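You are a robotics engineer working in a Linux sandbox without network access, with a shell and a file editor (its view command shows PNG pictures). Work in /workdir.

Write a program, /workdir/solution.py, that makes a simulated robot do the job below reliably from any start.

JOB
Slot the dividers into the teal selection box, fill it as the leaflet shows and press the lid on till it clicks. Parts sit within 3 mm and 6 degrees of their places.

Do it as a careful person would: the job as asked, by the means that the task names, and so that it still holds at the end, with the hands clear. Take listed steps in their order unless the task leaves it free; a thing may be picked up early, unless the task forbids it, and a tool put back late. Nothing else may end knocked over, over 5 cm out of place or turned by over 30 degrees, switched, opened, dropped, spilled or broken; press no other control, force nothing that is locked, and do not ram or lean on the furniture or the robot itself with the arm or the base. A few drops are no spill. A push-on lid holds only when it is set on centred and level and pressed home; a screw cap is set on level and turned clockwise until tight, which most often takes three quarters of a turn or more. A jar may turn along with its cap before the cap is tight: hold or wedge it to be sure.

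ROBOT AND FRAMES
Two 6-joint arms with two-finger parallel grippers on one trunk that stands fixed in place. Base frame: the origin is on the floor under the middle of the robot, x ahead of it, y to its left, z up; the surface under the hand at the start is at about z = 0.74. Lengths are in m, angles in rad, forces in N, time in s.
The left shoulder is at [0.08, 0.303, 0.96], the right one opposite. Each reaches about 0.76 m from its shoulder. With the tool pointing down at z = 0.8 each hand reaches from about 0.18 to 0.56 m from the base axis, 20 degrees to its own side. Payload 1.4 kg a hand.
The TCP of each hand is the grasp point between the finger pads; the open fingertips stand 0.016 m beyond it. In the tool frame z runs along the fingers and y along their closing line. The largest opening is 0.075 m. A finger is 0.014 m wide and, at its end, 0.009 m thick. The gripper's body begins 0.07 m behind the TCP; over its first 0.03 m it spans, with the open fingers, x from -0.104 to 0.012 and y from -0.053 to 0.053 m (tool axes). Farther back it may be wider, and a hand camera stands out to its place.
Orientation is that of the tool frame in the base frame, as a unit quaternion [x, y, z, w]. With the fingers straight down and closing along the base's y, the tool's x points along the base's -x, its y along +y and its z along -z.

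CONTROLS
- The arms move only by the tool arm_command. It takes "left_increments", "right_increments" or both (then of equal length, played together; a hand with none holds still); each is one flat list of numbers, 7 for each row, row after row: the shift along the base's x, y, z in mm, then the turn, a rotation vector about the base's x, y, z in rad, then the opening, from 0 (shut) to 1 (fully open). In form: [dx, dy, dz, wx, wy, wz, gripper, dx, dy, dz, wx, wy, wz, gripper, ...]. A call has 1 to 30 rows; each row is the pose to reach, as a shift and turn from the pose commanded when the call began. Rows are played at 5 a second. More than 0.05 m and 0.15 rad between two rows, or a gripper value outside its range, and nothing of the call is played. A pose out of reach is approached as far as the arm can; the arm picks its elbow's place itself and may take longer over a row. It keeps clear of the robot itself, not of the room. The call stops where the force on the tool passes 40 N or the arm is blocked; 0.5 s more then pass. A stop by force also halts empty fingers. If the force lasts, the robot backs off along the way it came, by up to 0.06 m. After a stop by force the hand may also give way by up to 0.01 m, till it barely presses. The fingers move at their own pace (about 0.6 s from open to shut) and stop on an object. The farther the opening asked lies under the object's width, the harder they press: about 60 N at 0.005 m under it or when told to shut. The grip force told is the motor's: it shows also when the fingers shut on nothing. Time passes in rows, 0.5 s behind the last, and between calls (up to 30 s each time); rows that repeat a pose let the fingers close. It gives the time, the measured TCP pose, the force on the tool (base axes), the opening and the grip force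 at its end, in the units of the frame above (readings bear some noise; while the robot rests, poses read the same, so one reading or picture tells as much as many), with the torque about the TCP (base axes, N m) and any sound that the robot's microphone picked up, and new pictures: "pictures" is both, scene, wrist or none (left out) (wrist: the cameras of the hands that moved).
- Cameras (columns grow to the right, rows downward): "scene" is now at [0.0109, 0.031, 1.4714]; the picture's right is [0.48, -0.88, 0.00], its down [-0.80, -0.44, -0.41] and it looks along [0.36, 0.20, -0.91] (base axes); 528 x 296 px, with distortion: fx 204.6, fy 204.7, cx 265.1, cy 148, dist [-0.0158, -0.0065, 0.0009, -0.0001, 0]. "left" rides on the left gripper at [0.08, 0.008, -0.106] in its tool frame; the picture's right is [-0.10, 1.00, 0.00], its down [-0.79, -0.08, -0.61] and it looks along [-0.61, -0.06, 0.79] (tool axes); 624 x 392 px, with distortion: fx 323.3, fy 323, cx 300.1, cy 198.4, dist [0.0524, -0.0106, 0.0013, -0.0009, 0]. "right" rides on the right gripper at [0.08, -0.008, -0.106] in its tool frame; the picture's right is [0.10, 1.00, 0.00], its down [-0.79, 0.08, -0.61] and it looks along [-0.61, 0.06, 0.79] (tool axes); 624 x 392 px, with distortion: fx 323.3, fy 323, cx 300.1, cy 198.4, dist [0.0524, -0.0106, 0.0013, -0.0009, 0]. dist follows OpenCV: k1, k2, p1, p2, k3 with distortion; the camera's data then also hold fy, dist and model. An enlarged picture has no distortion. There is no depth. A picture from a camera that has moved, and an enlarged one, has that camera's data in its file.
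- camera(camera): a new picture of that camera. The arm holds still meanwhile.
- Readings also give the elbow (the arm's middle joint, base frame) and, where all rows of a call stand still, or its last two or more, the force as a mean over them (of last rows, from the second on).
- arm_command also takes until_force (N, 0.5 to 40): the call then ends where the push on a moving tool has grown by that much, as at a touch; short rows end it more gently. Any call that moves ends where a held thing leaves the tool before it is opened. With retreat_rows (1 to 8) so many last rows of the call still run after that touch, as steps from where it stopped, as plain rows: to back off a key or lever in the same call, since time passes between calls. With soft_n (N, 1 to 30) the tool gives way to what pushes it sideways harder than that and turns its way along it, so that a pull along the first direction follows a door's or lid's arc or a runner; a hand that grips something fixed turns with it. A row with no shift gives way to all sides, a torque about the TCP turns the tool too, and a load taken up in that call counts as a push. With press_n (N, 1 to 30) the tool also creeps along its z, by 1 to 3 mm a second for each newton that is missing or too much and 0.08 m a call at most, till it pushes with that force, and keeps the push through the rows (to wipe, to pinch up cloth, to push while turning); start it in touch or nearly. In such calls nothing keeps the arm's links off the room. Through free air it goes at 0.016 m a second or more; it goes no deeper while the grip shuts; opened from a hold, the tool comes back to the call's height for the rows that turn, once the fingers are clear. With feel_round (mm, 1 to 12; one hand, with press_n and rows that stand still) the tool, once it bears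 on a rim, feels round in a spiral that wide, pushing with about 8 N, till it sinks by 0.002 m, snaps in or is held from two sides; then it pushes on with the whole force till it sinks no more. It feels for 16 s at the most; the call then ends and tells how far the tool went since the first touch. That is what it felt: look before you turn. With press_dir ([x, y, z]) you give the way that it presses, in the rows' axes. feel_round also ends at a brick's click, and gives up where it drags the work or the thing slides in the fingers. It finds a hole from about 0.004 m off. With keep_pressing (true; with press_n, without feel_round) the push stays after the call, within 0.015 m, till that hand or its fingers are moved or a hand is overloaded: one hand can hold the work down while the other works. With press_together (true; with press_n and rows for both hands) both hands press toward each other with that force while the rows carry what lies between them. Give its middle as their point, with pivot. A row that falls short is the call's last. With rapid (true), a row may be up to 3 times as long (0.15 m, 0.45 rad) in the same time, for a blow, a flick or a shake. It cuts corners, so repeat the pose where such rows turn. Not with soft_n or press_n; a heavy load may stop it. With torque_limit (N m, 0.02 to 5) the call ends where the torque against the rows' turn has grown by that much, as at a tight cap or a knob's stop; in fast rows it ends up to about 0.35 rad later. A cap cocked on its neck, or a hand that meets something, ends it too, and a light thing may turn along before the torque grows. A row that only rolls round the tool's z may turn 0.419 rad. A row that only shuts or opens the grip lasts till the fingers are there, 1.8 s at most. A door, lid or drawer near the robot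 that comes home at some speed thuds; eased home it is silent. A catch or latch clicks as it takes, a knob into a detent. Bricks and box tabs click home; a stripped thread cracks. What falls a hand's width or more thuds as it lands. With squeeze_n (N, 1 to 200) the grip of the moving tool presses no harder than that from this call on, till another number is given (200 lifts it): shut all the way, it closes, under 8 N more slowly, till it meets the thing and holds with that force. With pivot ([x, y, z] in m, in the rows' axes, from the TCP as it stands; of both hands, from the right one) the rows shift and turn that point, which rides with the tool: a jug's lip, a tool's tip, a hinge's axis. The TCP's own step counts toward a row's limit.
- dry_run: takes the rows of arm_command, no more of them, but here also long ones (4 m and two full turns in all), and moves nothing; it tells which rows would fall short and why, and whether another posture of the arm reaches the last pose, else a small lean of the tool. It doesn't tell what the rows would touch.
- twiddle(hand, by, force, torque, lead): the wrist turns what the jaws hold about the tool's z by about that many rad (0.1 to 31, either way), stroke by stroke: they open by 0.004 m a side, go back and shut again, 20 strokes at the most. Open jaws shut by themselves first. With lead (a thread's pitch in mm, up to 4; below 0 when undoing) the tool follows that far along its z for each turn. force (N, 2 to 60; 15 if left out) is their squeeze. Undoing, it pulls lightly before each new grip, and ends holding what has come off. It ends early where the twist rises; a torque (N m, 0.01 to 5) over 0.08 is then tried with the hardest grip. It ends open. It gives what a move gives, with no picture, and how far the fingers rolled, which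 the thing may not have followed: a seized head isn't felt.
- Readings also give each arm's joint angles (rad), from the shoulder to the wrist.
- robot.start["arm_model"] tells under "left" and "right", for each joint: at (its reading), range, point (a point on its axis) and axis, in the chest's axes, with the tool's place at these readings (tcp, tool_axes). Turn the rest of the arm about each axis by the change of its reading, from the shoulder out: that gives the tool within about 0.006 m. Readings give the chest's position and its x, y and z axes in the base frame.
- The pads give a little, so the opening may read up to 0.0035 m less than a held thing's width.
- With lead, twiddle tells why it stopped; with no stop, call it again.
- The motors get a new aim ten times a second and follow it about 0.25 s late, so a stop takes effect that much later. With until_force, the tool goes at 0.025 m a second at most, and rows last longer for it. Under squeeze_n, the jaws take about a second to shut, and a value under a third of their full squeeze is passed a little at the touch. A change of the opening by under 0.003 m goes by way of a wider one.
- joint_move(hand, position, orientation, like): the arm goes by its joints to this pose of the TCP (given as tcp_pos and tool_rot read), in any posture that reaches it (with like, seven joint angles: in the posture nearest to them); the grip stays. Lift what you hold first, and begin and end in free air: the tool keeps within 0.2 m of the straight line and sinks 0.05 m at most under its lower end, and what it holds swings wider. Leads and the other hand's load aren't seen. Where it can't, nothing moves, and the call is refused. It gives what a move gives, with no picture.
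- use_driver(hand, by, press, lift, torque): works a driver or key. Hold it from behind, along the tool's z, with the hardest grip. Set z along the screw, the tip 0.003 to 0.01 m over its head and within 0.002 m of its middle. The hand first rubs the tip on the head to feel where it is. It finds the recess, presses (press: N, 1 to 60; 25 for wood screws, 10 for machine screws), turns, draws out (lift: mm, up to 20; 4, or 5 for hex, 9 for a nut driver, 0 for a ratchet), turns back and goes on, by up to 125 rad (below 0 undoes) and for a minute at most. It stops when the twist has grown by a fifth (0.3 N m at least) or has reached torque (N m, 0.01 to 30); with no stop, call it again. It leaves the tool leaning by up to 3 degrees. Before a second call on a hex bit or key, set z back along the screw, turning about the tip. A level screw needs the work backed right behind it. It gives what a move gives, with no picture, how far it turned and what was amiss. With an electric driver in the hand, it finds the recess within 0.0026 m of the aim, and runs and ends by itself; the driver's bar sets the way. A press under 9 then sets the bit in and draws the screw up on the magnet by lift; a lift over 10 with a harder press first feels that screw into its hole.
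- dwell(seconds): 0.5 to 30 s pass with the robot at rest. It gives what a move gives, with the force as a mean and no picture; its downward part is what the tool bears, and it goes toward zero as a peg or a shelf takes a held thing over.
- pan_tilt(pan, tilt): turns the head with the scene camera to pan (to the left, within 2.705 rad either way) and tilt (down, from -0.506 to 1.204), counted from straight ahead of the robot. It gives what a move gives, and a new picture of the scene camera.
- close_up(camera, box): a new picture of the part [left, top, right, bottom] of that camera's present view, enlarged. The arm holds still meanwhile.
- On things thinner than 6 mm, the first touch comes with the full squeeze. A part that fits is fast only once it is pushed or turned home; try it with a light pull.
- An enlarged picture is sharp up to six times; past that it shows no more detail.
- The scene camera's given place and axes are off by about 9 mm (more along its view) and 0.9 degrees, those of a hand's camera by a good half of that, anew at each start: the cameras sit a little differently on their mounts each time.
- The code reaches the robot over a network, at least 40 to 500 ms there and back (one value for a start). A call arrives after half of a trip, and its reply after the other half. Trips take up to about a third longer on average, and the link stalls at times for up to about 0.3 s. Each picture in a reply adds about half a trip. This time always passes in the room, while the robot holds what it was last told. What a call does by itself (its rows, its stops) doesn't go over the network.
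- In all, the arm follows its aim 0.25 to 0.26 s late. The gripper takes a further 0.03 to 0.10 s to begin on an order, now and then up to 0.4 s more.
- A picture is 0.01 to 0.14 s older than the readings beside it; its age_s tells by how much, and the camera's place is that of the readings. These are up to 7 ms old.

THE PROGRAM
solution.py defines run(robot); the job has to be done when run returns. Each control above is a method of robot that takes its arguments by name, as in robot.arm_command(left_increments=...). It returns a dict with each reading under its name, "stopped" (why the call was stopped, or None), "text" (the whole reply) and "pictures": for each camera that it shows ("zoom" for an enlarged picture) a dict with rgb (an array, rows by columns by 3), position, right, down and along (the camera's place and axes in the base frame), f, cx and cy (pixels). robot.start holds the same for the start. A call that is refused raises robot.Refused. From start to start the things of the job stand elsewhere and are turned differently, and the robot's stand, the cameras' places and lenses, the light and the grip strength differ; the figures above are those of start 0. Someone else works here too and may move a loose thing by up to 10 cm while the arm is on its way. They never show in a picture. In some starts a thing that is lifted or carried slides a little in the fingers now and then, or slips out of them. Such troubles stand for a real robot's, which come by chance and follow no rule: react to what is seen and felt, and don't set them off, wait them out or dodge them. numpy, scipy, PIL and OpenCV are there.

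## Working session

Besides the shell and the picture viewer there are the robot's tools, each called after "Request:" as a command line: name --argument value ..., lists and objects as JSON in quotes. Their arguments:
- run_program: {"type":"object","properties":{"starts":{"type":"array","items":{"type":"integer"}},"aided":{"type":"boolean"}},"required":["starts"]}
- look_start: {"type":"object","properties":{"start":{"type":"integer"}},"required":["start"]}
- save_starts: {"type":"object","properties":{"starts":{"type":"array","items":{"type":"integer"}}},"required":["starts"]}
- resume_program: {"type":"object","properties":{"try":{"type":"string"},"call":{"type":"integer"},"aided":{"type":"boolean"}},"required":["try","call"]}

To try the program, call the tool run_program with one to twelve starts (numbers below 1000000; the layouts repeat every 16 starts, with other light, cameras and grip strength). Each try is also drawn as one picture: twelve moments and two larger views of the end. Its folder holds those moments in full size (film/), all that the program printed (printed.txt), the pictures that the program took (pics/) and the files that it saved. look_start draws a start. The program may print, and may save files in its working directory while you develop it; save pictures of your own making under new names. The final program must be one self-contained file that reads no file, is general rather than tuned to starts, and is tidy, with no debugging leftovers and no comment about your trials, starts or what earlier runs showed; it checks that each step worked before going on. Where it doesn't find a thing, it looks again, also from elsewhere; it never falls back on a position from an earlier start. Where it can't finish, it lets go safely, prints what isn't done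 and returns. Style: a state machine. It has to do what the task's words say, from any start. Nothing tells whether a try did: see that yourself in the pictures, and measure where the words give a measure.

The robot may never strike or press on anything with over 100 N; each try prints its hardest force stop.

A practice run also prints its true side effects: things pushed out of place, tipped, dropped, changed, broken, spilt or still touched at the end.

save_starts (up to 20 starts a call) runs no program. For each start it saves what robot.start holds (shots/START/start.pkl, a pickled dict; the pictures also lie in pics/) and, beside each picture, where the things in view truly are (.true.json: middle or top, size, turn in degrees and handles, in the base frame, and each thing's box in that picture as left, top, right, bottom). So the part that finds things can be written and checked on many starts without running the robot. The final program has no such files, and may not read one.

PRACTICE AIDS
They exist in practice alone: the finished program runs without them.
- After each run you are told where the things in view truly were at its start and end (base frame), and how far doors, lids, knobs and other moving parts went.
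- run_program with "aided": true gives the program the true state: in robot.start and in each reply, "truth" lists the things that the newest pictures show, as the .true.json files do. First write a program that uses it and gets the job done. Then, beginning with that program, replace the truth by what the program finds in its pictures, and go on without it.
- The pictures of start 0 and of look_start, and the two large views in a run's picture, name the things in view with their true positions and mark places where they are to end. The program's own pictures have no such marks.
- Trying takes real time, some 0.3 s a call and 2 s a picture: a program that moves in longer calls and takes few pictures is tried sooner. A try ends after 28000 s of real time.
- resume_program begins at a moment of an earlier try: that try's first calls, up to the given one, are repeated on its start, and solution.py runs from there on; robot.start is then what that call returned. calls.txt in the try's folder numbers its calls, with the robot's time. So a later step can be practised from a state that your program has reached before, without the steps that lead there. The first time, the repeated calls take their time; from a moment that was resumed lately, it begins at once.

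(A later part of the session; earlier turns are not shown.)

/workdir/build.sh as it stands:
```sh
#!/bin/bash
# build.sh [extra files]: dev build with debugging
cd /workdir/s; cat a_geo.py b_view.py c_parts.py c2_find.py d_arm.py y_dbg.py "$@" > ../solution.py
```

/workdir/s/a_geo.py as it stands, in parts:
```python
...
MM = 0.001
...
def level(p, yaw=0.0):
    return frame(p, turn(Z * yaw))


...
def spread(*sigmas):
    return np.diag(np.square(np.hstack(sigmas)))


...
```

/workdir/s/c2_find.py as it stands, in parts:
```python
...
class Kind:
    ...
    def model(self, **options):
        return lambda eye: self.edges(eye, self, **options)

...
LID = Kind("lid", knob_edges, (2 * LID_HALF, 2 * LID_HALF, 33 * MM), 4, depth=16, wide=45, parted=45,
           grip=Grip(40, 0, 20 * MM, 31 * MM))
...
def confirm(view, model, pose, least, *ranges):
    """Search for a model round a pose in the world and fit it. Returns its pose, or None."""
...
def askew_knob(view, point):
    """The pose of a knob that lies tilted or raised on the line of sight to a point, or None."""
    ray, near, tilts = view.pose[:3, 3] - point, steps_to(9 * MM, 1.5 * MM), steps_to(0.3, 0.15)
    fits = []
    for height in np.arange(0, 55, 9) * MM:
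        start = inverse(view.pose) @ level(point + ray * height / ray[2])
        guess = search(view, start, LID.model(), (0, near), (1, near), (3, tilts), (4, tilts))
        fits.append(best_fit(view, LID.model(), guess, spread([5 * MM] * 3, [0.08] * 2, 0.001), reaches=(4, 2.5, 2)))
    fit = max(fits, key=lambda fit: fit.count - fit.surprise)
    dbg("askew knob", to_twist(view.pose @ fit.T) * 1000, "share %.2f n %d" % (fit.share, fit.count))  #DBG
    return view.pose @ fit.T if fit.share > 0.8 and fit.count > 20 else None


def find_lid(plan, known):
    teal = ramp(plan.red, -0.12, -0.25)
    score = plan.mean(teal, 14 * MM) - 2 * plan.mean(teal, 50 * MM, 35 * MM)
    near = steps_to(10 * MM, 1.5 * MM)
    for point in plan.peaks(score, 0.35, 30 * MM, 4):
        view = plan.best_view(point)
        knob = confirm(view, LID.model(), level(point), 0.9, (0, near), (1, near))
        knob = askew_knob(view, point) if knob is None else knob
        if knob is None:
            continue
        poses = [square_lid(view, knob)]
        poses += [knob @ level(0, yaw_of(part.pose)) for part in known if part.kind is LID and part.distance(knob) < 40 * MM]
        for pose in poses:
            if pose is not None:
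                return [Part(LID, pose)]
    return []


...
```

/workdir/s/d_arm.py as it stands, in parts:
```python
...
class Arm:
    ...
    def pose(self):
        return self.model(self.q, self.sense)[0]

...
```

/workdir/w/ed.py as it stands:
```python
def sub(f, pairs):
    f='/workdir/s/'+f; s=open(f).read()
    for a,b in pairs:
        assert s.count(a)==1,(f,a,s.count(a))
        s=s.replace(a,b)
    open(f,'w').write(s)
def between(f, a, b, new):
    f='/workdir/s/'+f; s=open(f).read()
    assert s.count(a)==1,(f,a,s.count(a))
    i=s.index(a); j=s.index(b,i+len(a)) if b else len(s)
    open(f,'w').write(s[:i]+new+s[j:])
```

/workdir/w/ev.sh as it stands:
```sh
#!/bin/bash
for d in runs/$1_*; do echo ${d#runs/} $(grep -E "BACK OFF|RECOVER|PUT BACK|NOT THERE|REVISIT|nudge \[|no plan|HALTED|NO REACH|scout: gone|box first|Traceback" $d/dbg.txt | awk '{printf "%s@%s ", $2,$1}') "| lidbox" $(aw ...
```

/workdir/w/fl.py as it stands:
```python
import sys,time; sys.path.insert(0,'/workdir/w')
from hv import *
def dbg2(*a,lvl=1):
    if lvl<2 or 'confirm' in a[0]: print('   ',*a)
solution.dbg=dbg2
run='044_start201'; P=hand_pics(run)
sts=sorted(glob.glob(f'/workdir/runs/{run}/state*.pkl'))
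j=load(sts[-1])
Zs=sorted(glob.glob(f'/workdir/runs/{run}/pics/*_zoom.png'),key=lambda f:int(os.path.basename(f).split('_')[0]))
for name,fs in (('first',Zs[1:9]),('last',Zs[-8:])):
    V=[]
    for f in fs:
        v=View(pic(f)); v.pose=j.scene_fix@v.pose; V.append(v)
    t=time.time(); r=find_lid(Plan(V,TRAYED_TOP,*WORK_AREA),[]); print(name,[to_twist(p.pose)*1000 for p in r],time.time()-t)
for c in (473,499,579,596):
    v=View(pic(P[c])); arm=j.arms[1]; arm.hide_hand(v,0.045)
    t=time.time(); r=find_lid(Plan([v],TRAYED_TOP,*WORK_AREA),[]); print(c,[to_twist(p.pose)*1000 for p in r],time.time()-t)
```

View /tmp/m.png

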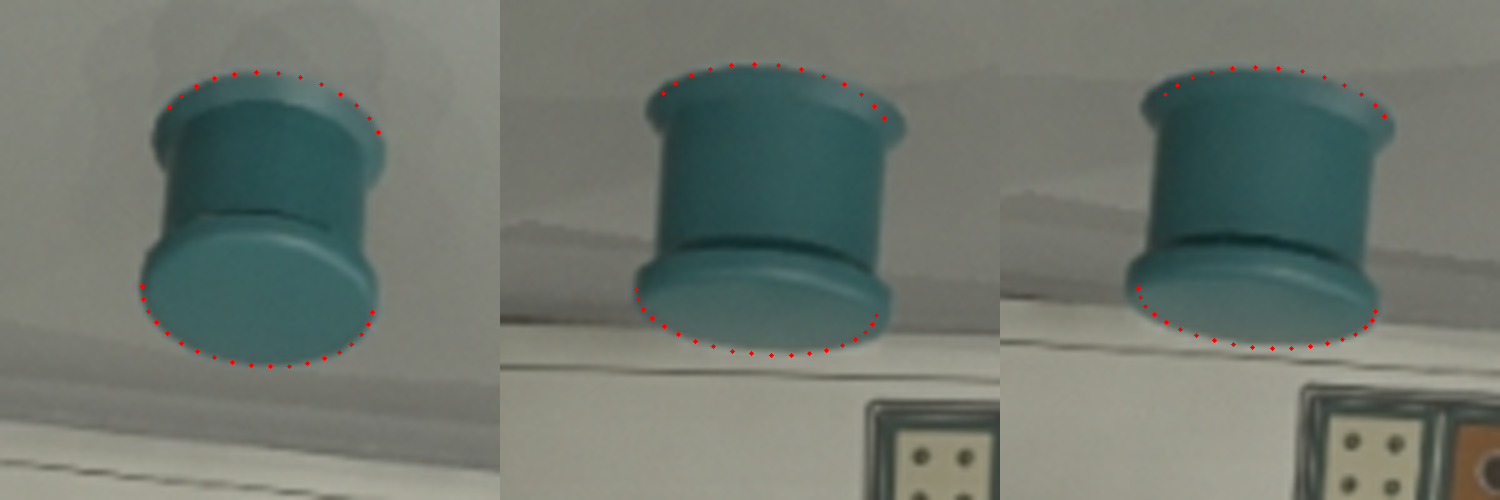

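```bash
cd /workdir; cat > /tmp/e.py <<'E'
import sys; sys.path.insert(0,'/workdir/w')
from ed import *
sub('c2_find.py',[
('''    for height in np.arange(0, 55, 9) * MM:''','''    for height in np.arange(0, 52, 4) * MM:'''),
('''spread([5 * MM] * 3, [0.08] * 2, 0.001), reaches=(4, 2.5, 2)))''','''spread([10 * MM] * 3, [0.12] * 2, 0.001), reaches=(4, 3, 2, 2)))'''),
('''        knob = confirm(view, LID.model(), level(point), 0.9, (0, near), (1, near))
        knob = askew_knob(view, point) if knob is None else knob
''','''        close = np.linalg.norm(view.pose[:3, 3] - point) < 0.45
        knob = confirm(view, LID.model(), level(point), 0.9 if close else 0.5, (0, near), (1, near))
        if knob is None and close:
            knob = askew_knob(view, point)
'''),
])
E
python3 /tmp/e.py; ./build.sh e_job.py; python3 w/fl.py
```

```text
    confirm [ 554.5 -273.5  773.5] [ 557.3 -275.2  773.3] share 0.94 n 30
    square lid -18.0 deg, 483.4
first [array([ 557.3, -275.2,  773.3,    0. ,    0. , -315. ])] 0.6089949607849121
    confirm [587.5 -54.5 773.5] [588.8 -54.3 773.7] share 0.88 n 22
    square lid -5.2 deg, 25.1
last [array([588.8, -54.3, 773.7,   0. ,   0. , -90. ])] 0.5885088443756104
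    confirm [ 539.5 -270.5  773.5] [ 537.6 -275.5  772.1] share 1.00 n 32
    square lid -16.0 deg, 178.9
473 [array([ 537.6, -275.5,  772.1,    0. ,    0. , -279. ])] 0.2638378143310547
    confirm [572.5 -56.  773.5] [576.3 -57.3 773.4] share 0.78 n 25
    askew knob [559.7 -56.2 786.8 -28.7 122.7   2.2] share 1.00 n 32
    square lid -1.5 deg, 156.6
499 [array([559.7, -56.2, 786.8, -30.4, 122.3, -24.8])] 0.9140830039978027
    confirm [587.5 -57.5 773.5] [592.7 -61.2 773. ] share 0.38 n 12
    askew knob [560.5 -51.5 799.8  -4.6 247.2   0.3] share 1.00 n 32
    square lid 0.5 deg, 15.1
579 [array([560.5, -51.5, 799.8,  -3.5, 247.3,   9.3])] 0.8973178863525391
    confirm [587.5 -54.5 773.5] [594.4 -58.9 773. ] share 0.31 n 10
    askew knob [561.8 -51.8 798.4  -0.6 232.1   0. ] share 1.00 n 32
    square lid -6.2 deg, 23.2
596 [array([ 561.8,  -51.8,  798.4,  -13.2,  231.9, -107.5])] 0.8224472999572754
```

Request:
run_program --starts '[201,212,214,215,216,217,218,219,220,221,222,223]'

```text
start 201: the program ran to its end; ended at 800 s after 497 calls; force stops 0; side effects: none; picture: runs/045_start201/film.png
truly, at the start (base frame, m): 
truly, at the end (base frame, m): cream divider middle [0.417, -0.015, 0.761], turned -90.0 degrees; cream divider middle [0.364, -0.015, 0.761], turned -90.0 degrees; cream divider middle [0.391, 0.011, 0.761], turned 180.0 degrees; cream divider middle [0.39, -0.041, 0.761], turned 180.0 degrees; raspberry brownie middle [0.39, -0.015, 0.765], turned -90.0 degrees; toffee brownie middle [0.337, -0.015, 0.765], turned -90.0 degrees; toffee brownie middle [0.442, -0.016, 0.765], turned -90.0 degrees; toffee brownie middle [0.39, 0.038, 0.765], turned 180.0 degrees; toffee brownie middle [0.391, -0.068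, 0.765], turned -90.0 degrees; pistachio blondie middle [0.339, 0.037, 0.765], turned -90.0 degrees; pistachio blondie middle [0.443, 0.037, 0.765], turned -90.0 degrees; pistachio blondie middle [0.338, -0.065, 0.765], turned 180.0 degrees; pistachio blondie middle [0.442, -0.067, 0.765], turned -90.0 degrees; clear lid middle [0.391, -0.015, 0.793], turned -90.0 degrees; pink tip cover middle [0.346, 0.51, 0.761], turned -90.0 degrees; orange tip cover middle [0.409, 0.51, 0.761], turned -90.0 degrees
The box is filled and its lid is on.

start 212: the program ran to its end; ended at 997 s after 619 calls; force stops 0; side effects: none; picture: runs/045_start212/film.png
truly, at the start (base frame, m): cream divider middle [0.302, -0.12, 0.759], turned -96.0 degrees; cream divider middle [0.334, -0.124, 0.759], turned -96.0 degrees; cream divider middle [0.367, -0.127, 0.759], turned -96.0 degrees; cream divider middle [0.4, -0.13, 0.759], turned -96.0 degrees; raspberry brownie middle [0.385, 0.324, 0.759], turned 85.0 degrees; toffee brownie middle [0.34, 0.46, 0.759], turned 152.0 degrees; toffee brownie middle [0.421, 0.482, 0.759], turned -84.0 degrees; toffee brownie middle [0.507, 0.471, 0.759], turned -86.0 degrees; toffee brownie middle [0.515, 0.4, 0.759], turned -81.0 degrees; pistachio blondie middle [0.363, 0.385, 0.759], turned -88.0 degrees; pistachio blondie middle [0.442, 0.419, 0.759], turned -22.0 degrees; pistachio blondie middle [0.446, 0.322, 0.759], turned -86.0 degrees; pistachio blondie middle [0.522, 0.33, 0.759], turned -81.0 degrees; clear lid middle [0.551, -0.167, 0.756], turned -96.0 degrees; teal selection box middle [0.39, 0.085, 0.765], turned -90.0 degrees; divider rack middle [0.351, -0.125, 0.748], turned -96.0 degrees
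truly, at the end (base frame, m): cream divider middle [0.416, 0.086, 0.761], turned -90.0 degrees; cream divider middle [0.363, 0.086, 0.761], turned -90.0 degrees; cream divider middle [0.39, 0.059, 0.761], turned 180.0 degrees; cream divider middle [0.39, 0.113, 0.761], turned 180.0 degrees; raspberry brownie middle [0.39, 0.086, 0.765], turned 89.0 degrees; toffee brownie middle [0.44, 0.086, 0.765], turned 180.0 degrees; toffee brownie middle [0.337, 0.086, 0.765], turned -1.0 degrees; toffee brownie middle [0.388, 0.138, 0.765], turned -90.0 degrees; toffee brownie middle [0.39, 0.035, 0.765], turned -90.0 degrees; pistachio blondie middle [0.337, 0.034, 0.765], turned -90.0 degrees; pistachio blondie middle [0.336, 0.138, 0.765], turned 0.0 degrees; pistachio blondie middle [0.441, 0.035, 0.765], turned -90.0 degrees; pistachio blondie middle [0.441, 0.137, 0.765], turned -90.0 degrees; clear lid middle [0.389, 0.086, 0.793], turned 0.0 degrees; pink tip cover middle [0.346, 0.61, 0.761], turned -90.0 degrees; orange tip cover middle [0.409, 0.61, 0.761], turned -90.0 degrees
The box is filled and its lid is on.

start 214: the program ran to its end; ended at 868 s after 567 calls; force stops 0; side effects: none; picture: runs/045_start214/film.png
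truly, at the start (base frame, m): cream divider middle [0.309, -0.319, 0.759], turned -85.0 degrees; cream divider middle [0.341, -0.316, 0.759], turned -85.0 degrees; cream divider middle [0.374, -0.313, 0.759], turned -85.0 degrees; cream divider middle [0.407, -0.31, 0.759], turned -85.0 degrees; raspberry brownie middle [0.374, 0.093, 0.759], turned -65.0 degrees; toffee brownie middle [0.32, 0.225, 0.759], turned -72.0 degrees; toffee brownie middle [0.391, 0.254, 0.759], turned -67.0 degrees; toffee brownie middle [0.461, 0.282, 0.759], turned -70.0 degrees; toffee brownie middle [0.507, 0.221, 0.759], turned 102.0 degrees; pistachio blondie middle [0.347, 0.159, 0.759], turned -72.0 degrees; pistachio blondie middle [0.418, 0.188, 0.759], turned -67.0 degrees; pistachio blondie middle [0.444, 0.122, 0.759], turned -70.0 degrees; pistachio blondie middle [0.515, 0.151, 0.759], turned -65.0 degrees; clear lid middle [0.525, -0.36, 0.756], turned -90.0 degrees; brownie tray middle [0.418, 0.188, 0.745], turned -68.0 degrees; teal selection box middle [0.39, -0.115, 0.765], turned -90.0 degrees
truly, at the end (base frame, m): cream divider middle [0.363, -0.115, 0.761], turned -89.0 degrees; cream divider middle [0.416, -0.115, 0.761], turned -89.0 degrees; cream divider middle [0.39, -0.141, 0.761], turned 0.0 degrees; cream divider middle [0.389, -0.089, 0.761], turned 0.0 degrees; raspberry brownie middle [0.39, -0.116, 0.765], turned -90.0 degrees; toffee brownie middle [0.39, -0.063, 0.765], turned -90.0 degrees; toffee brownie middle [0.444, -0.114, 0.765], turned -90.0 degrees; toffee brownie middle [0.338, -0.117, 0.765], turned -90.0 degrees; toffee brownie middle [0.39, -0.167, 0.765], turned 90.0 degrees; pistachio blondie middle [0.441, -0.167, 0.765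], turned -90.0 degrees; pistachio blondie middle [0.336, -0.064, 0.765], turned -90.0 degrees; pistachio blondie middle [0.338, -0.167, 0.765], turned -89.0 degrees; pistachio blondie middle [0.443, -0.063, 0.765], turned -90.0 degrees; clear lid middle [0.39, -0.115, 0.793], turned -90.0 degrees; pink tip cover middle [0.346, 0.41, 0.761], turned -90.0 degrees; white screw ring middle [0.346, 0.47, 0.753], turned -90.0 degrees
The box is filled and its lid is on.

start 215: the program ran to its end; ended at 846 s after 570 calls; force stops 0; side effects: none; picture: runs/045_start215/film.png
truly, at the start (base frame, m): 
truly, at the end (base frame, m): cream divider middle [0.312, -0.115, 0.761], turned -90.0 degrees; cream divider middle [0.365, -0.115, 0.761], turned -90.0 degrees; cream divider middle [0.339, -0.089, 0.761], turned -180.0 degrees; cream divider middle [0.339, -0.142, 0.761], turned -180.0 degrees; raspberry brownie middle [0.339, -0.116, 0.765], turned -90.0 degrees; toffee brownie middle [0.39, -0.117, 0.765], turned -91.0 degrees; toffee brownie middle [0.339, -0.063, 0.765], turned -90.0 degrees; toffee brownie middle [0.339, -0.169, 0.765], turned -180.0 degrees; toffee brownie middle [0.288, -0.115, 0.765], turned 0.0 degrees; pistachio blondie middle [0.288, -0.167, 0.765], turned -89.0 degrees; pistachio blondie middle [0.287, -0.064, 0.765], turned 180.0 degrees; pistachio blondie middle [0.39, -0.168, 0.765], turned -90.0 degrees; pistachio blondie middle [0.392, -0.064, 0.765], turned -90.0 degrees; clear lid middle [0.339, -0.115, 0.793], turned -90.0 degrees; pink tip cover middle [0.296, 0.41, 0.761], turned -90.0 degrees; orange tip cover middle [0.359, 0.41, 0.761], turned -90.0 degrees
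The box is filled and its lid is on.

start 216: the program ran to its end; ended at 778 s after 552 calls; force stops 0; side effects: none; picture: runs/045_start216/film.png
truly, at the start (base frame, m): cream divider middle [0.209, -0.256, 0.759], turned -89.0 degrees; cream divider middle [0.242, -0.255, 0.759], turned -89.0 degrees; cream divider middle [0.275, -0.255, 0.759], turned -89.0 degrees; cream divider middle [0.308, -0.254, 0.759], turned -89.0 degrees; raspberry brownie middle [0.325, 0.152, 0.759], turned -92.0 degrees; toffee brownie middle [0.349, 0.277, 0.759], turned 94.0 degrees; toffee brownie middle [0.413, 0.287, 0.759], turned -94.0 degrees; toffee brownie middle [0.504, 0.29, 0.759], turned 147.0 degrees; toffee brownie middle [0.483, 0.21, 0.759], turned -92.0 degrees; pistachio blondie middle [0.308, 0.219, 0.759], turned 3.0 degrees; pistachio blondie middle [0.407, 0.216, 0.759], turned -94.0 degrees; pistachio blondie middle [0.409, 0.131, 0.759], turned 13.0 degrees; pistachio blondie middle [0.477, 0.139, 0.759], turned -92.0 degrees; clear lid middle [0.461, -0.258, 0.756], turned -86.0 degrees; pink tip cover middle [0.246, 0.51, 0.761], turned -90.0 degrees; orange tip cover middle [0.309, 0.51, 0.761], turned -90.0 degrees
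truly, at the end (base frame, m): cream divider middle [0.263, -0.016, 0.761], turned -90.0 degrees; cream divider middle [0.315, -0.016, 0.761], turned -90.0 degrees; cream divider middle [0.289, 0.01, 0.761], turned 0.0 degrees; cream divider middle [0.289, -0.042, 0.761], turned 0.0 degrees; raspberry brownie middle [0.289, -0.016, 0.765], turned -90.0 degrees; toffee brownie middle [0.34, -0.015, 0.765], turned 90.0 degrees; toffee brownie middle [0.237, -0.016, 0.765], turned -90.0 degrees; toffee brownie middle [0.288, 0.037, 0.765], turned 90.0 degrees; toffee brownie middle [0.288, -0.068, 0.765], turned -90.0 degrees; pistachio blondie middle [0.341, -0.068, 0.765], turned 0.0 degrees; pistachio blondie middle [0.236, 0.036, 0.765], turned -90.0 degrees; pistachio blondie middle [0.341, 0.037, 0.765], turned 0.0 degrees; pistachio blondie middle [0.236, -0.067, 0.765], turned -90.0 degrees; clear lid middle [0.289, -0.016, 0.793], turned -90.0 degrees; orange tip cover middle [0.309, 0.51, 0.761], turned -90.0 degrees; pink tip cover middle [0.246, 0.51, 0.761], turned -90.0 degrees
The box is filled and its lid is on.

start 217: the program ran to its end; ended at 782 s after 482 calls; force stops 0; side effects: none; picture: runs/045_start217/film.png
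truly, at the start (base frame, m): 
truly, at the end (base frame, m): cream divider middle [0.417, -0.014, 0.761], turned -90.0 degrees; cream divider middle [0.364, -0.014, 0.761], turned -90.0 degrees; cream divider middle [0.39, 0.012, 0.761], turned 180.0 degrees; cream divider middle [0.39, -0.041, 0.761], turned 180.0 degrees; raspberry brownie middle [0.389, -0.013, 0.765], turned -90.0 degrees; toffee brownie middle [0.338, -0.014, 0.765], turned -90.0 degrees; toffee brownie middle [0.441, -0.015, 0.765], turned -90.0 degrees; toffee brownie middle [0.389, 0.038, 0.765], turned -180.0 degrees; toffee brownie middle [0.39, -0.067, 0.765], turned -90.0 degrees; pistachio blondie middle [0.337, 0.036, 0.765], turned -90.0 degrees; pistachio blondie middle [0.443, 0.038, 0.765], turned -90.0 degrees; pistachio blondie middle [0.338, -0.067, 0.765], turned -180.0 degrees; pistachio blondie middle [0.443, -0.066, 0.765], turned -90.0 degrees; clear lid middle [0.39, -0.014, 0.793], turned 90.0 degrees; pink tip cover middle [0.346, 0.51, 0.761], turned -90.0 degrees; orange tip cover middle [0.409, 0.51, 0.761], turned -90.0 degrees
The box is filled and its lid is on.

start 218: the program ran to its end; ended at 806 s after 517 calls; force stops 0; side effects: none; picture: runs/045_start218/film.png
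truly, at the start (base frame, m): cream divider middle [0.29, -0.237, 0.759], turned -94.0 degrees; cream divider middle [0.323, -0.239, 0.759], turned -94.0 degrees; cream divider middle [0.356, -0.241, 0.759], turned -94.0 degrees; cream divider middle [0.389, -0.244, 0.759], turned -94.0 degrees; raspberry brownie middle [0.391, 0.245, 0.759], turned -73.0 degrees; toffee brownie middle [0.322, 0.392, 0.759], turned -74.0 degrees; toffee brownie middle [0.394, 0.418, 0.759], turned -69.0 degrees; toffee brownie middle [0.483, 0.446, 0.759], turned 51.0 degrees; toffee brownie middle [0.497, 0.372, 0.759], turned -58.0 degrees; pistachio blondie middle [0.346, 0.325, 0.759], turned -74.0 degrees; pistachio blondie middle [0.418, 0.351, 0.759], turned -69.0 degrees; pistachio blondie middle [0.442, 0.284, 0.759], turned -72.0 degrees; pistachio blondie middle [0.513, 0.309, 0.759], turned -67.0 degrees; clear lid middle [0.515, -0.195, 0.756], turned -89.0 degrees; teal selection box middle [0.39, 0.035, 0.765], turned -90.0 degrees; brownie tray middle [0.418, 0.351, 0.745], turned -70.0 degrees
truly, at the end (base frame, m): cream divider middle [0.364, 0.036, 0.761], turned -90.0 degrees; cream divider middle [0.417, 0.036, 0.761], turned -90.0 degrees; cream divider middle [0.391, 0.062, 0.761], turned 180.0 degrees; cream divider middle [0.39, 0.01, 0.761], turned 180.0 degrees; raspberry brownie middle [0.391, 0.037, 0.765], turned -90.0 degrees; toffee brownie middle [0.39, -0.016, 0.765], turned -90.0 degrees; toffee brownie middle [0.444, 0.036, 0.765], turned -90.0 degrees; toffee brownie middle [0.39, 0.089, 0.765], turned 0.0 degrees; toffee brownie middle [0.338, 0.035, 0.765], turned 0.0 degrees; pistachio blondie middle [0.338, -0.016, 0.765], turned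 -90.0 degrees; pistachio blondie middle [0.337, 0.089, 0.765], turned -90.0 degrees; pistachio blondie middle [0.442, -0.017, 0.765], turned -90.0 degrees; pistachio blondie middle [0.442, 0.088, 0.765], turned -90.0 degrees; clear lid middle [0.39, 0.036, 0.793], turned -90.0 degrees; pink tip cover middle [0.346, 0.56, 0.761], turned -90.0 degrees; orange tip cover middle [0.409, 0.56, 0.761], turned -90.0 degrees
The box is filled and its lid is on.

start 219: the program ran to its end; ended at 725 s after 509 calls; force stops 0; side effects: none; picture: runs/045_start219/film.png
truly, at the start (base frame, m): cream divider middle [0.293, -0.303, 0.759], turned -77.0 degrees; cream divider middle [0.325, -0.296, 0.759], turned -77.0 degrees; cream divider middle [0.358, -0.288, 0.759], turned -77.0 degrees; cream divider middle [0.39, -0.281, 0.759], turned -77.0 degrees; raspberry brownie middle [0.39, 0.164, 0.759], turned -85.0 degrees; toffee brownie middle [0.386, 0.306, 0.759], turned -92.0 degrees; toffee brownie middle [0.449, 0.298, 0.759], turned -20.0 degrees; toffee brownie middle [0.537, 0.324, 0.759], turned -151.0 degrees; toffee brownie middle [0.522, 0.237, 0.759], turned 169.0 degrees; pistachio blondie middle [0.388, 0.235, 0.759], turned -92.0 degrees; pistachio blondie middle [0.464, 0.237, 0.759], turned -87.0 degrees; pistachio blondie middle [0.475, 0.159, 0.759], turned -92.0 degrees; pistachio blondie middle [0.542, 0.169, 0.759], turned -85.0 degrees; clear lid middle [0.518, -0.321, 0.756], turned -89.0 degrees; teal selection box middle [0.39, -0.065, 0.765], turned -90.0 degrees; pink tip cover middle [0.346, 0.46, 0.761], turned -90.0 degrees
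truly, at the end (base frame, m): cream divider middle [0.363, -0.064, 0.761], turned -90.0 degrees; cream divider middle [0.415, -0.064, 0.761], turned -90.0 degrees; cream divider middle [0.389, -0.09, 0.761], turned 0.0 degrees; cream divider middle [0.389, -0.037, 0.761], turned 0.0 degrees; raspberry brownie middle [0.389, -0.064, 0.765], turned -90.0 degrees; toffee brownie middle [0.389, -0.118, 0.765], turned -90.0 degrees; toffee brownie middle [0.336, -0.063, 0.765], turned 0.0 degrees; toffee brownie middle [0.389, -0.012, 0.765], turned 90.0 degrees; toffee brownie middle [0.441, -0.064, 0.765], turned 180.0 degrees; pistachio blondie middle [0.338, -0.116, 0.765], turned -90.0 degrees; pistachio blondie middle [0.443, -0.012, 0.765], turned -90.0 degrees; pistachio blondie middle [0.441, -0.117, 0.765], turned -90.0 degrees; pistachio blondie middle [0.337, -0.012, 0.765], turned -180.0 degrees; clear lid middle [0.389, -0.064, 0.793], turned -90.0 degrees; pink tip cover middle [0.346, 0.46, 0.761], turned -90.0 degrees; orange tip cover middle [0.409, 0.46, 0.761], turned -90.0 degrees
The box is filled and its lid is on.

start 220: the program ran to its end; ended at 758 s after 482 calls; force stops 0; side effects: none; picture: runs/045_start220/film.png
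truly, at the start (base frame, m): 
truly, at the end (base frame, m): cream divider middle [0.312, -0.015, 0.761], turned -90.0 degrees; cream divider middle [0.365, -0.015, 0.761], turned -90.0 degrees; cream divider middle [0.339, 0.011, 0.761], turned 180.0 degrees; cream divider middle [0.339, -0.041, 0.761], turned -180.0 degrees; raspberry brownie middle [0.339, -0.015, 0.765], turned 90.0 degrees; toffee brownie middle [0.339, -0.066, 0.765], turned -90.0 degrees; toffee brownie middle [0.287, -0.015, 0.765], turned -90.0 degrees; toffee brownie middle [0.339, 0.038, 0.765], turned -90.0 degrees; toffee brownie middle [0.391, -0.016, 0.765], turned -90.0 degrees; pistachio blondie middle [0.287, -0.066, 0.765], turned -90.0 degrees; pistachio blondie middle [0.392, 0.038, 0.765], turned -90.0 degrees; pistachio blondie middle [0.391, -0.067, 0.765], turned -90.0 degrees; pistachio blondie middle [0.287, 0.036, 0.765], turned -180.0 degrees; clear lid middle [0.339, -0.015, 0.793], turned -90.0 degrees; pink tip cover middle [0.296, 0.51, 0.761], turned -90.0 degrees; orange tip cover middle [0.359, 0.51, 0.761], turned -90.0 degrees
The box is filled and its lid is on.

start 221: the program ran to its end; ended at 731 s after 511 calls; force stops 0; side effects: none; picture: runs/045_start221/film.png
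truly, at the start (base frame, m): 
truly, at the end (base frame, m): cream divider middle [0.363, -0.115, 0.761], turned -90.0 degrees; cream divider middle [0.415, -0.115, 0.761], turned -90.0 degrees; cream divider middle [0.389, -0.141, 0.761], turned 0.0 degrees; cream divider middle [0.389, -0.088, 0.761], turned 0.0 degrees; raspberry brownie middle [0.39, -0.115, 0.765], turned 0.0 degrees; toffee brownie middle [0.336, -0.116, 0.765], turned -180.0 degrees; toffee brownie middle [0.441, -0.116, 0.765], turned -90.0 degrees; toffee brownie middle [0.389, -0.065, 0.765], turned 0.0 degrees; toffee brownie middle [0.388, -0.168, 0.765], turned -90.0 degrees; pistachio blondie middle [0.442, -0.167, 0.765], turned -180.0 degrees; pistachio blondie middle [0.337, -0.063, 0.765], turned -90.0 degrees; pistachio blondie middle [0.336, -0.169, 0.765], turned -90.0 degrees; pistachio blondie middle [0.442, -0.062, 0.765], turned -90.0 degrees; clear lid middle [0.389, -0.115, 0.793], turned -90.0 degrees; pink tip cover middle [0.346, 0.41, 0.761], turned -90.0 degrees; white screw ring middle [0.346, 0.47, 0.753], turned -90.0 degrees
The box is filled and its lid is on.

start 222: the program ran to its end; ended at 989 s after 658 calls; force stops 0; side effects: none; picture: runs/045_start222/film.png
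truly, at the start (base frame, m): 
truly, at the end (base frame, m): cream divider middle [0.364, -0.114, 0.761], turned -90.0 degrees; cream divider middle [0.417, -0.114, 0.761], turned -90.0 degrees; cream divider middle [0.391, -0.141, 0.761], turned 180.0 degrees; cream divider middle [0.391, -0.088, 0.761], turned 180.0 degrees; raspberry brownie middle [0.392, -0.113, 0.765], turned -90.0 degrees; toffee brownie middle [0.39, -0.06, 0.765], turned -180.0 degrees; toffee brownie middle [0.39, -0.166, 0.765], turned -90.0 degrees; toffee brownie middle [0.338, -0.115, 0.765], turned 180.0 degrees; toffee brownie middle [0.444, -0.116, 0.765], turned 180.0 degrees; pistachio blondie middle [0.442, -0.166, 0.765], turned -91.0 degrees; pistachio blondie middle [0.337, -0.063, 0.765], turned -90.0 degrees; pistachio blondie middle [0.339, -0.167, 0.765], turned -90.0 degrees; pistachio blondie middle [0.443, -0.063, 0.765], turned -90.0 degrees; clear lid middle [0.391, -0.114, 0.793], turned 90.0 degrees; pink tip cover middle [0.346, 0.41, 0.761], turned -90.0 degrees; white screw ring middle [0.346, 0.47, 0.753], turned -90.0 degrees
The box is filled and its lid is on.

start 223: the program ran to its end; ended at 764 s after 485 calls; force stops 0; side effects: none; picture: runs/045_start223/film.png
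truly, at the start (base frame, m): 
truly, at the end (base frame, m): cream divider middle [0.416, 0.084, 0.761], turned -90.0 degrees; cream divider middle [0.363, 0.084, 0.761], turned -90.0 degrees; cream divider middle [0.39, 0.111, 0.761], turned 0.0 degrees; cream divider middle [0.389, 0.058, 0.761], turned 180.0 degrees; raspberry brownie middle [0.389, 0.085, 0.765], turned -90.0 degrees; toffee brownie middle [0.389, 0.032, 0.765], turned -90.0 degrees; toffee brownie middle [0.441, 0.084, 0.765], turned -90.0 degrees; toffee brownie middle [0.389, 0.138, 0.765], turned -90.0 degrees; toffee brownie middle [0.337, 0.085, 0.765], turned -90.0 degrees; pistachio blondie middle [0.338, 0.033, 0.765], turned -90.0 degrees; pistachio blondie middle [0.442, 0.135, 0.765], turned -90.0 degrees; pistachio blondie middle [0.442, 0.032, 0.765], turned -90.0 degrees; pistachio blondie middle [0.338, 0.136, 0.765], turned -90.0 degrees; clear lid middle [0.39, 0.085, 0.793], turned 180.0 degrees; pink tip cover middle [0.346, 0.61, 0.761], turned -90.0 degrees; orange tip cover middle [0.409, 0.61, 0.761], turned -90.0 degrees
The box is filled and its lid is on.
```

```bash
cd /workdir; cp -r s s_bak_045; wc -l s/*.py solution.py; w/ev.sh 045; python3 w/divs.py 045
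```

```text
    80 s/a_geo.py
   180 s/b_view.py
   339 s/c2_find.py
    85 s/c_parts.py
   318 s/d_arm.py
   781 s/e_job.py
    29 s/x1.py
    17 s/x10.py
    21 s/x11.py
    26 s/x12.py
    12 s/x13.py
    45 s/x14.py
    36 s/x2.py
    18 s/x3.py
    27 s/x4.py
     9 s/x5.py
    35 s/x6.py
     8 s/x7.py
    28 s/x8.py
    23 s/x9.py
    48 s/x_common.py
    71 s/y_dbg.py
  1854 solution.py
  4090 total
045_start201 RECOVER@195 nudge@299 nudge@311 nudge@399 | lidbox 0.93 0.89 0.90 1.00 1.00
045_start212 HALTED@213 RECOVER@213 nudge@269 nudge@352 nudge@364 nudge@411 REVISIT@520 nudge@527 RECOVER@586 | lidbox 0.90 0.85 0.81 0.92 0.92 0.86 0.86 0.86 0.99
045_start214 nudge@244 nudge@256 BACK@295 no@328 scout:@340 nudge@476 REVISIT@483 REVISIT@490 nudge@498 nudge@506 nudge@519 | lidbox 0.99 0.99 0.99 1.00 0.99
045_start215 nudge@282 nudge@292 nudge@305 nudge@454 REVISIT@527 nudge@536 | lidbox 0.97 0.94 1.00
045_start216 BACK@161 nudge@435 nudge@450 | lidbox 0.45 0.49 0.53 0.49
045_start217 RECOVER@242 | lidbox 0.99 0.99 0.99 0.99 0.99
045_start218 nudge@306 nudge@341 REVISIT@459 nudge@466 nudge@476 | lidbox 1.00 1.00 0.97
045_start219 RECOVER@329 RECOVER@350 | lidbox 1.00 1.00 1.00
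045_start220 | lidbox 0.99 0.96 0.97 0.99 0.99
045_start221 RECOVER@177 HALTED@180 RECOVER@180 REVISIT@472 | lidbox 0.97 0.99 0.93 0.96
045_start222 nudge@199 nudge@300 nudge@310 nudge@321 nudge@358 nudge@435 nudge@449 nudge@462 REVISIT@560 nudge@567 nudge@580 REVISIT@590 REVISIT@596 nudge@603 RECOVER@631 | lidbox 0.93 1.00 1.00 0.96 0.96 1.00
045_start223 BACK@50 | lidbox 0.90 1.00 0.98
48 0
good dip |y| pct [0.65 1.1  1.33 1.9 ] end [0.7631  1.28045 1.52424 2.207  ]
0 12 0
1 12 0
2 12 0
3 12 0
```

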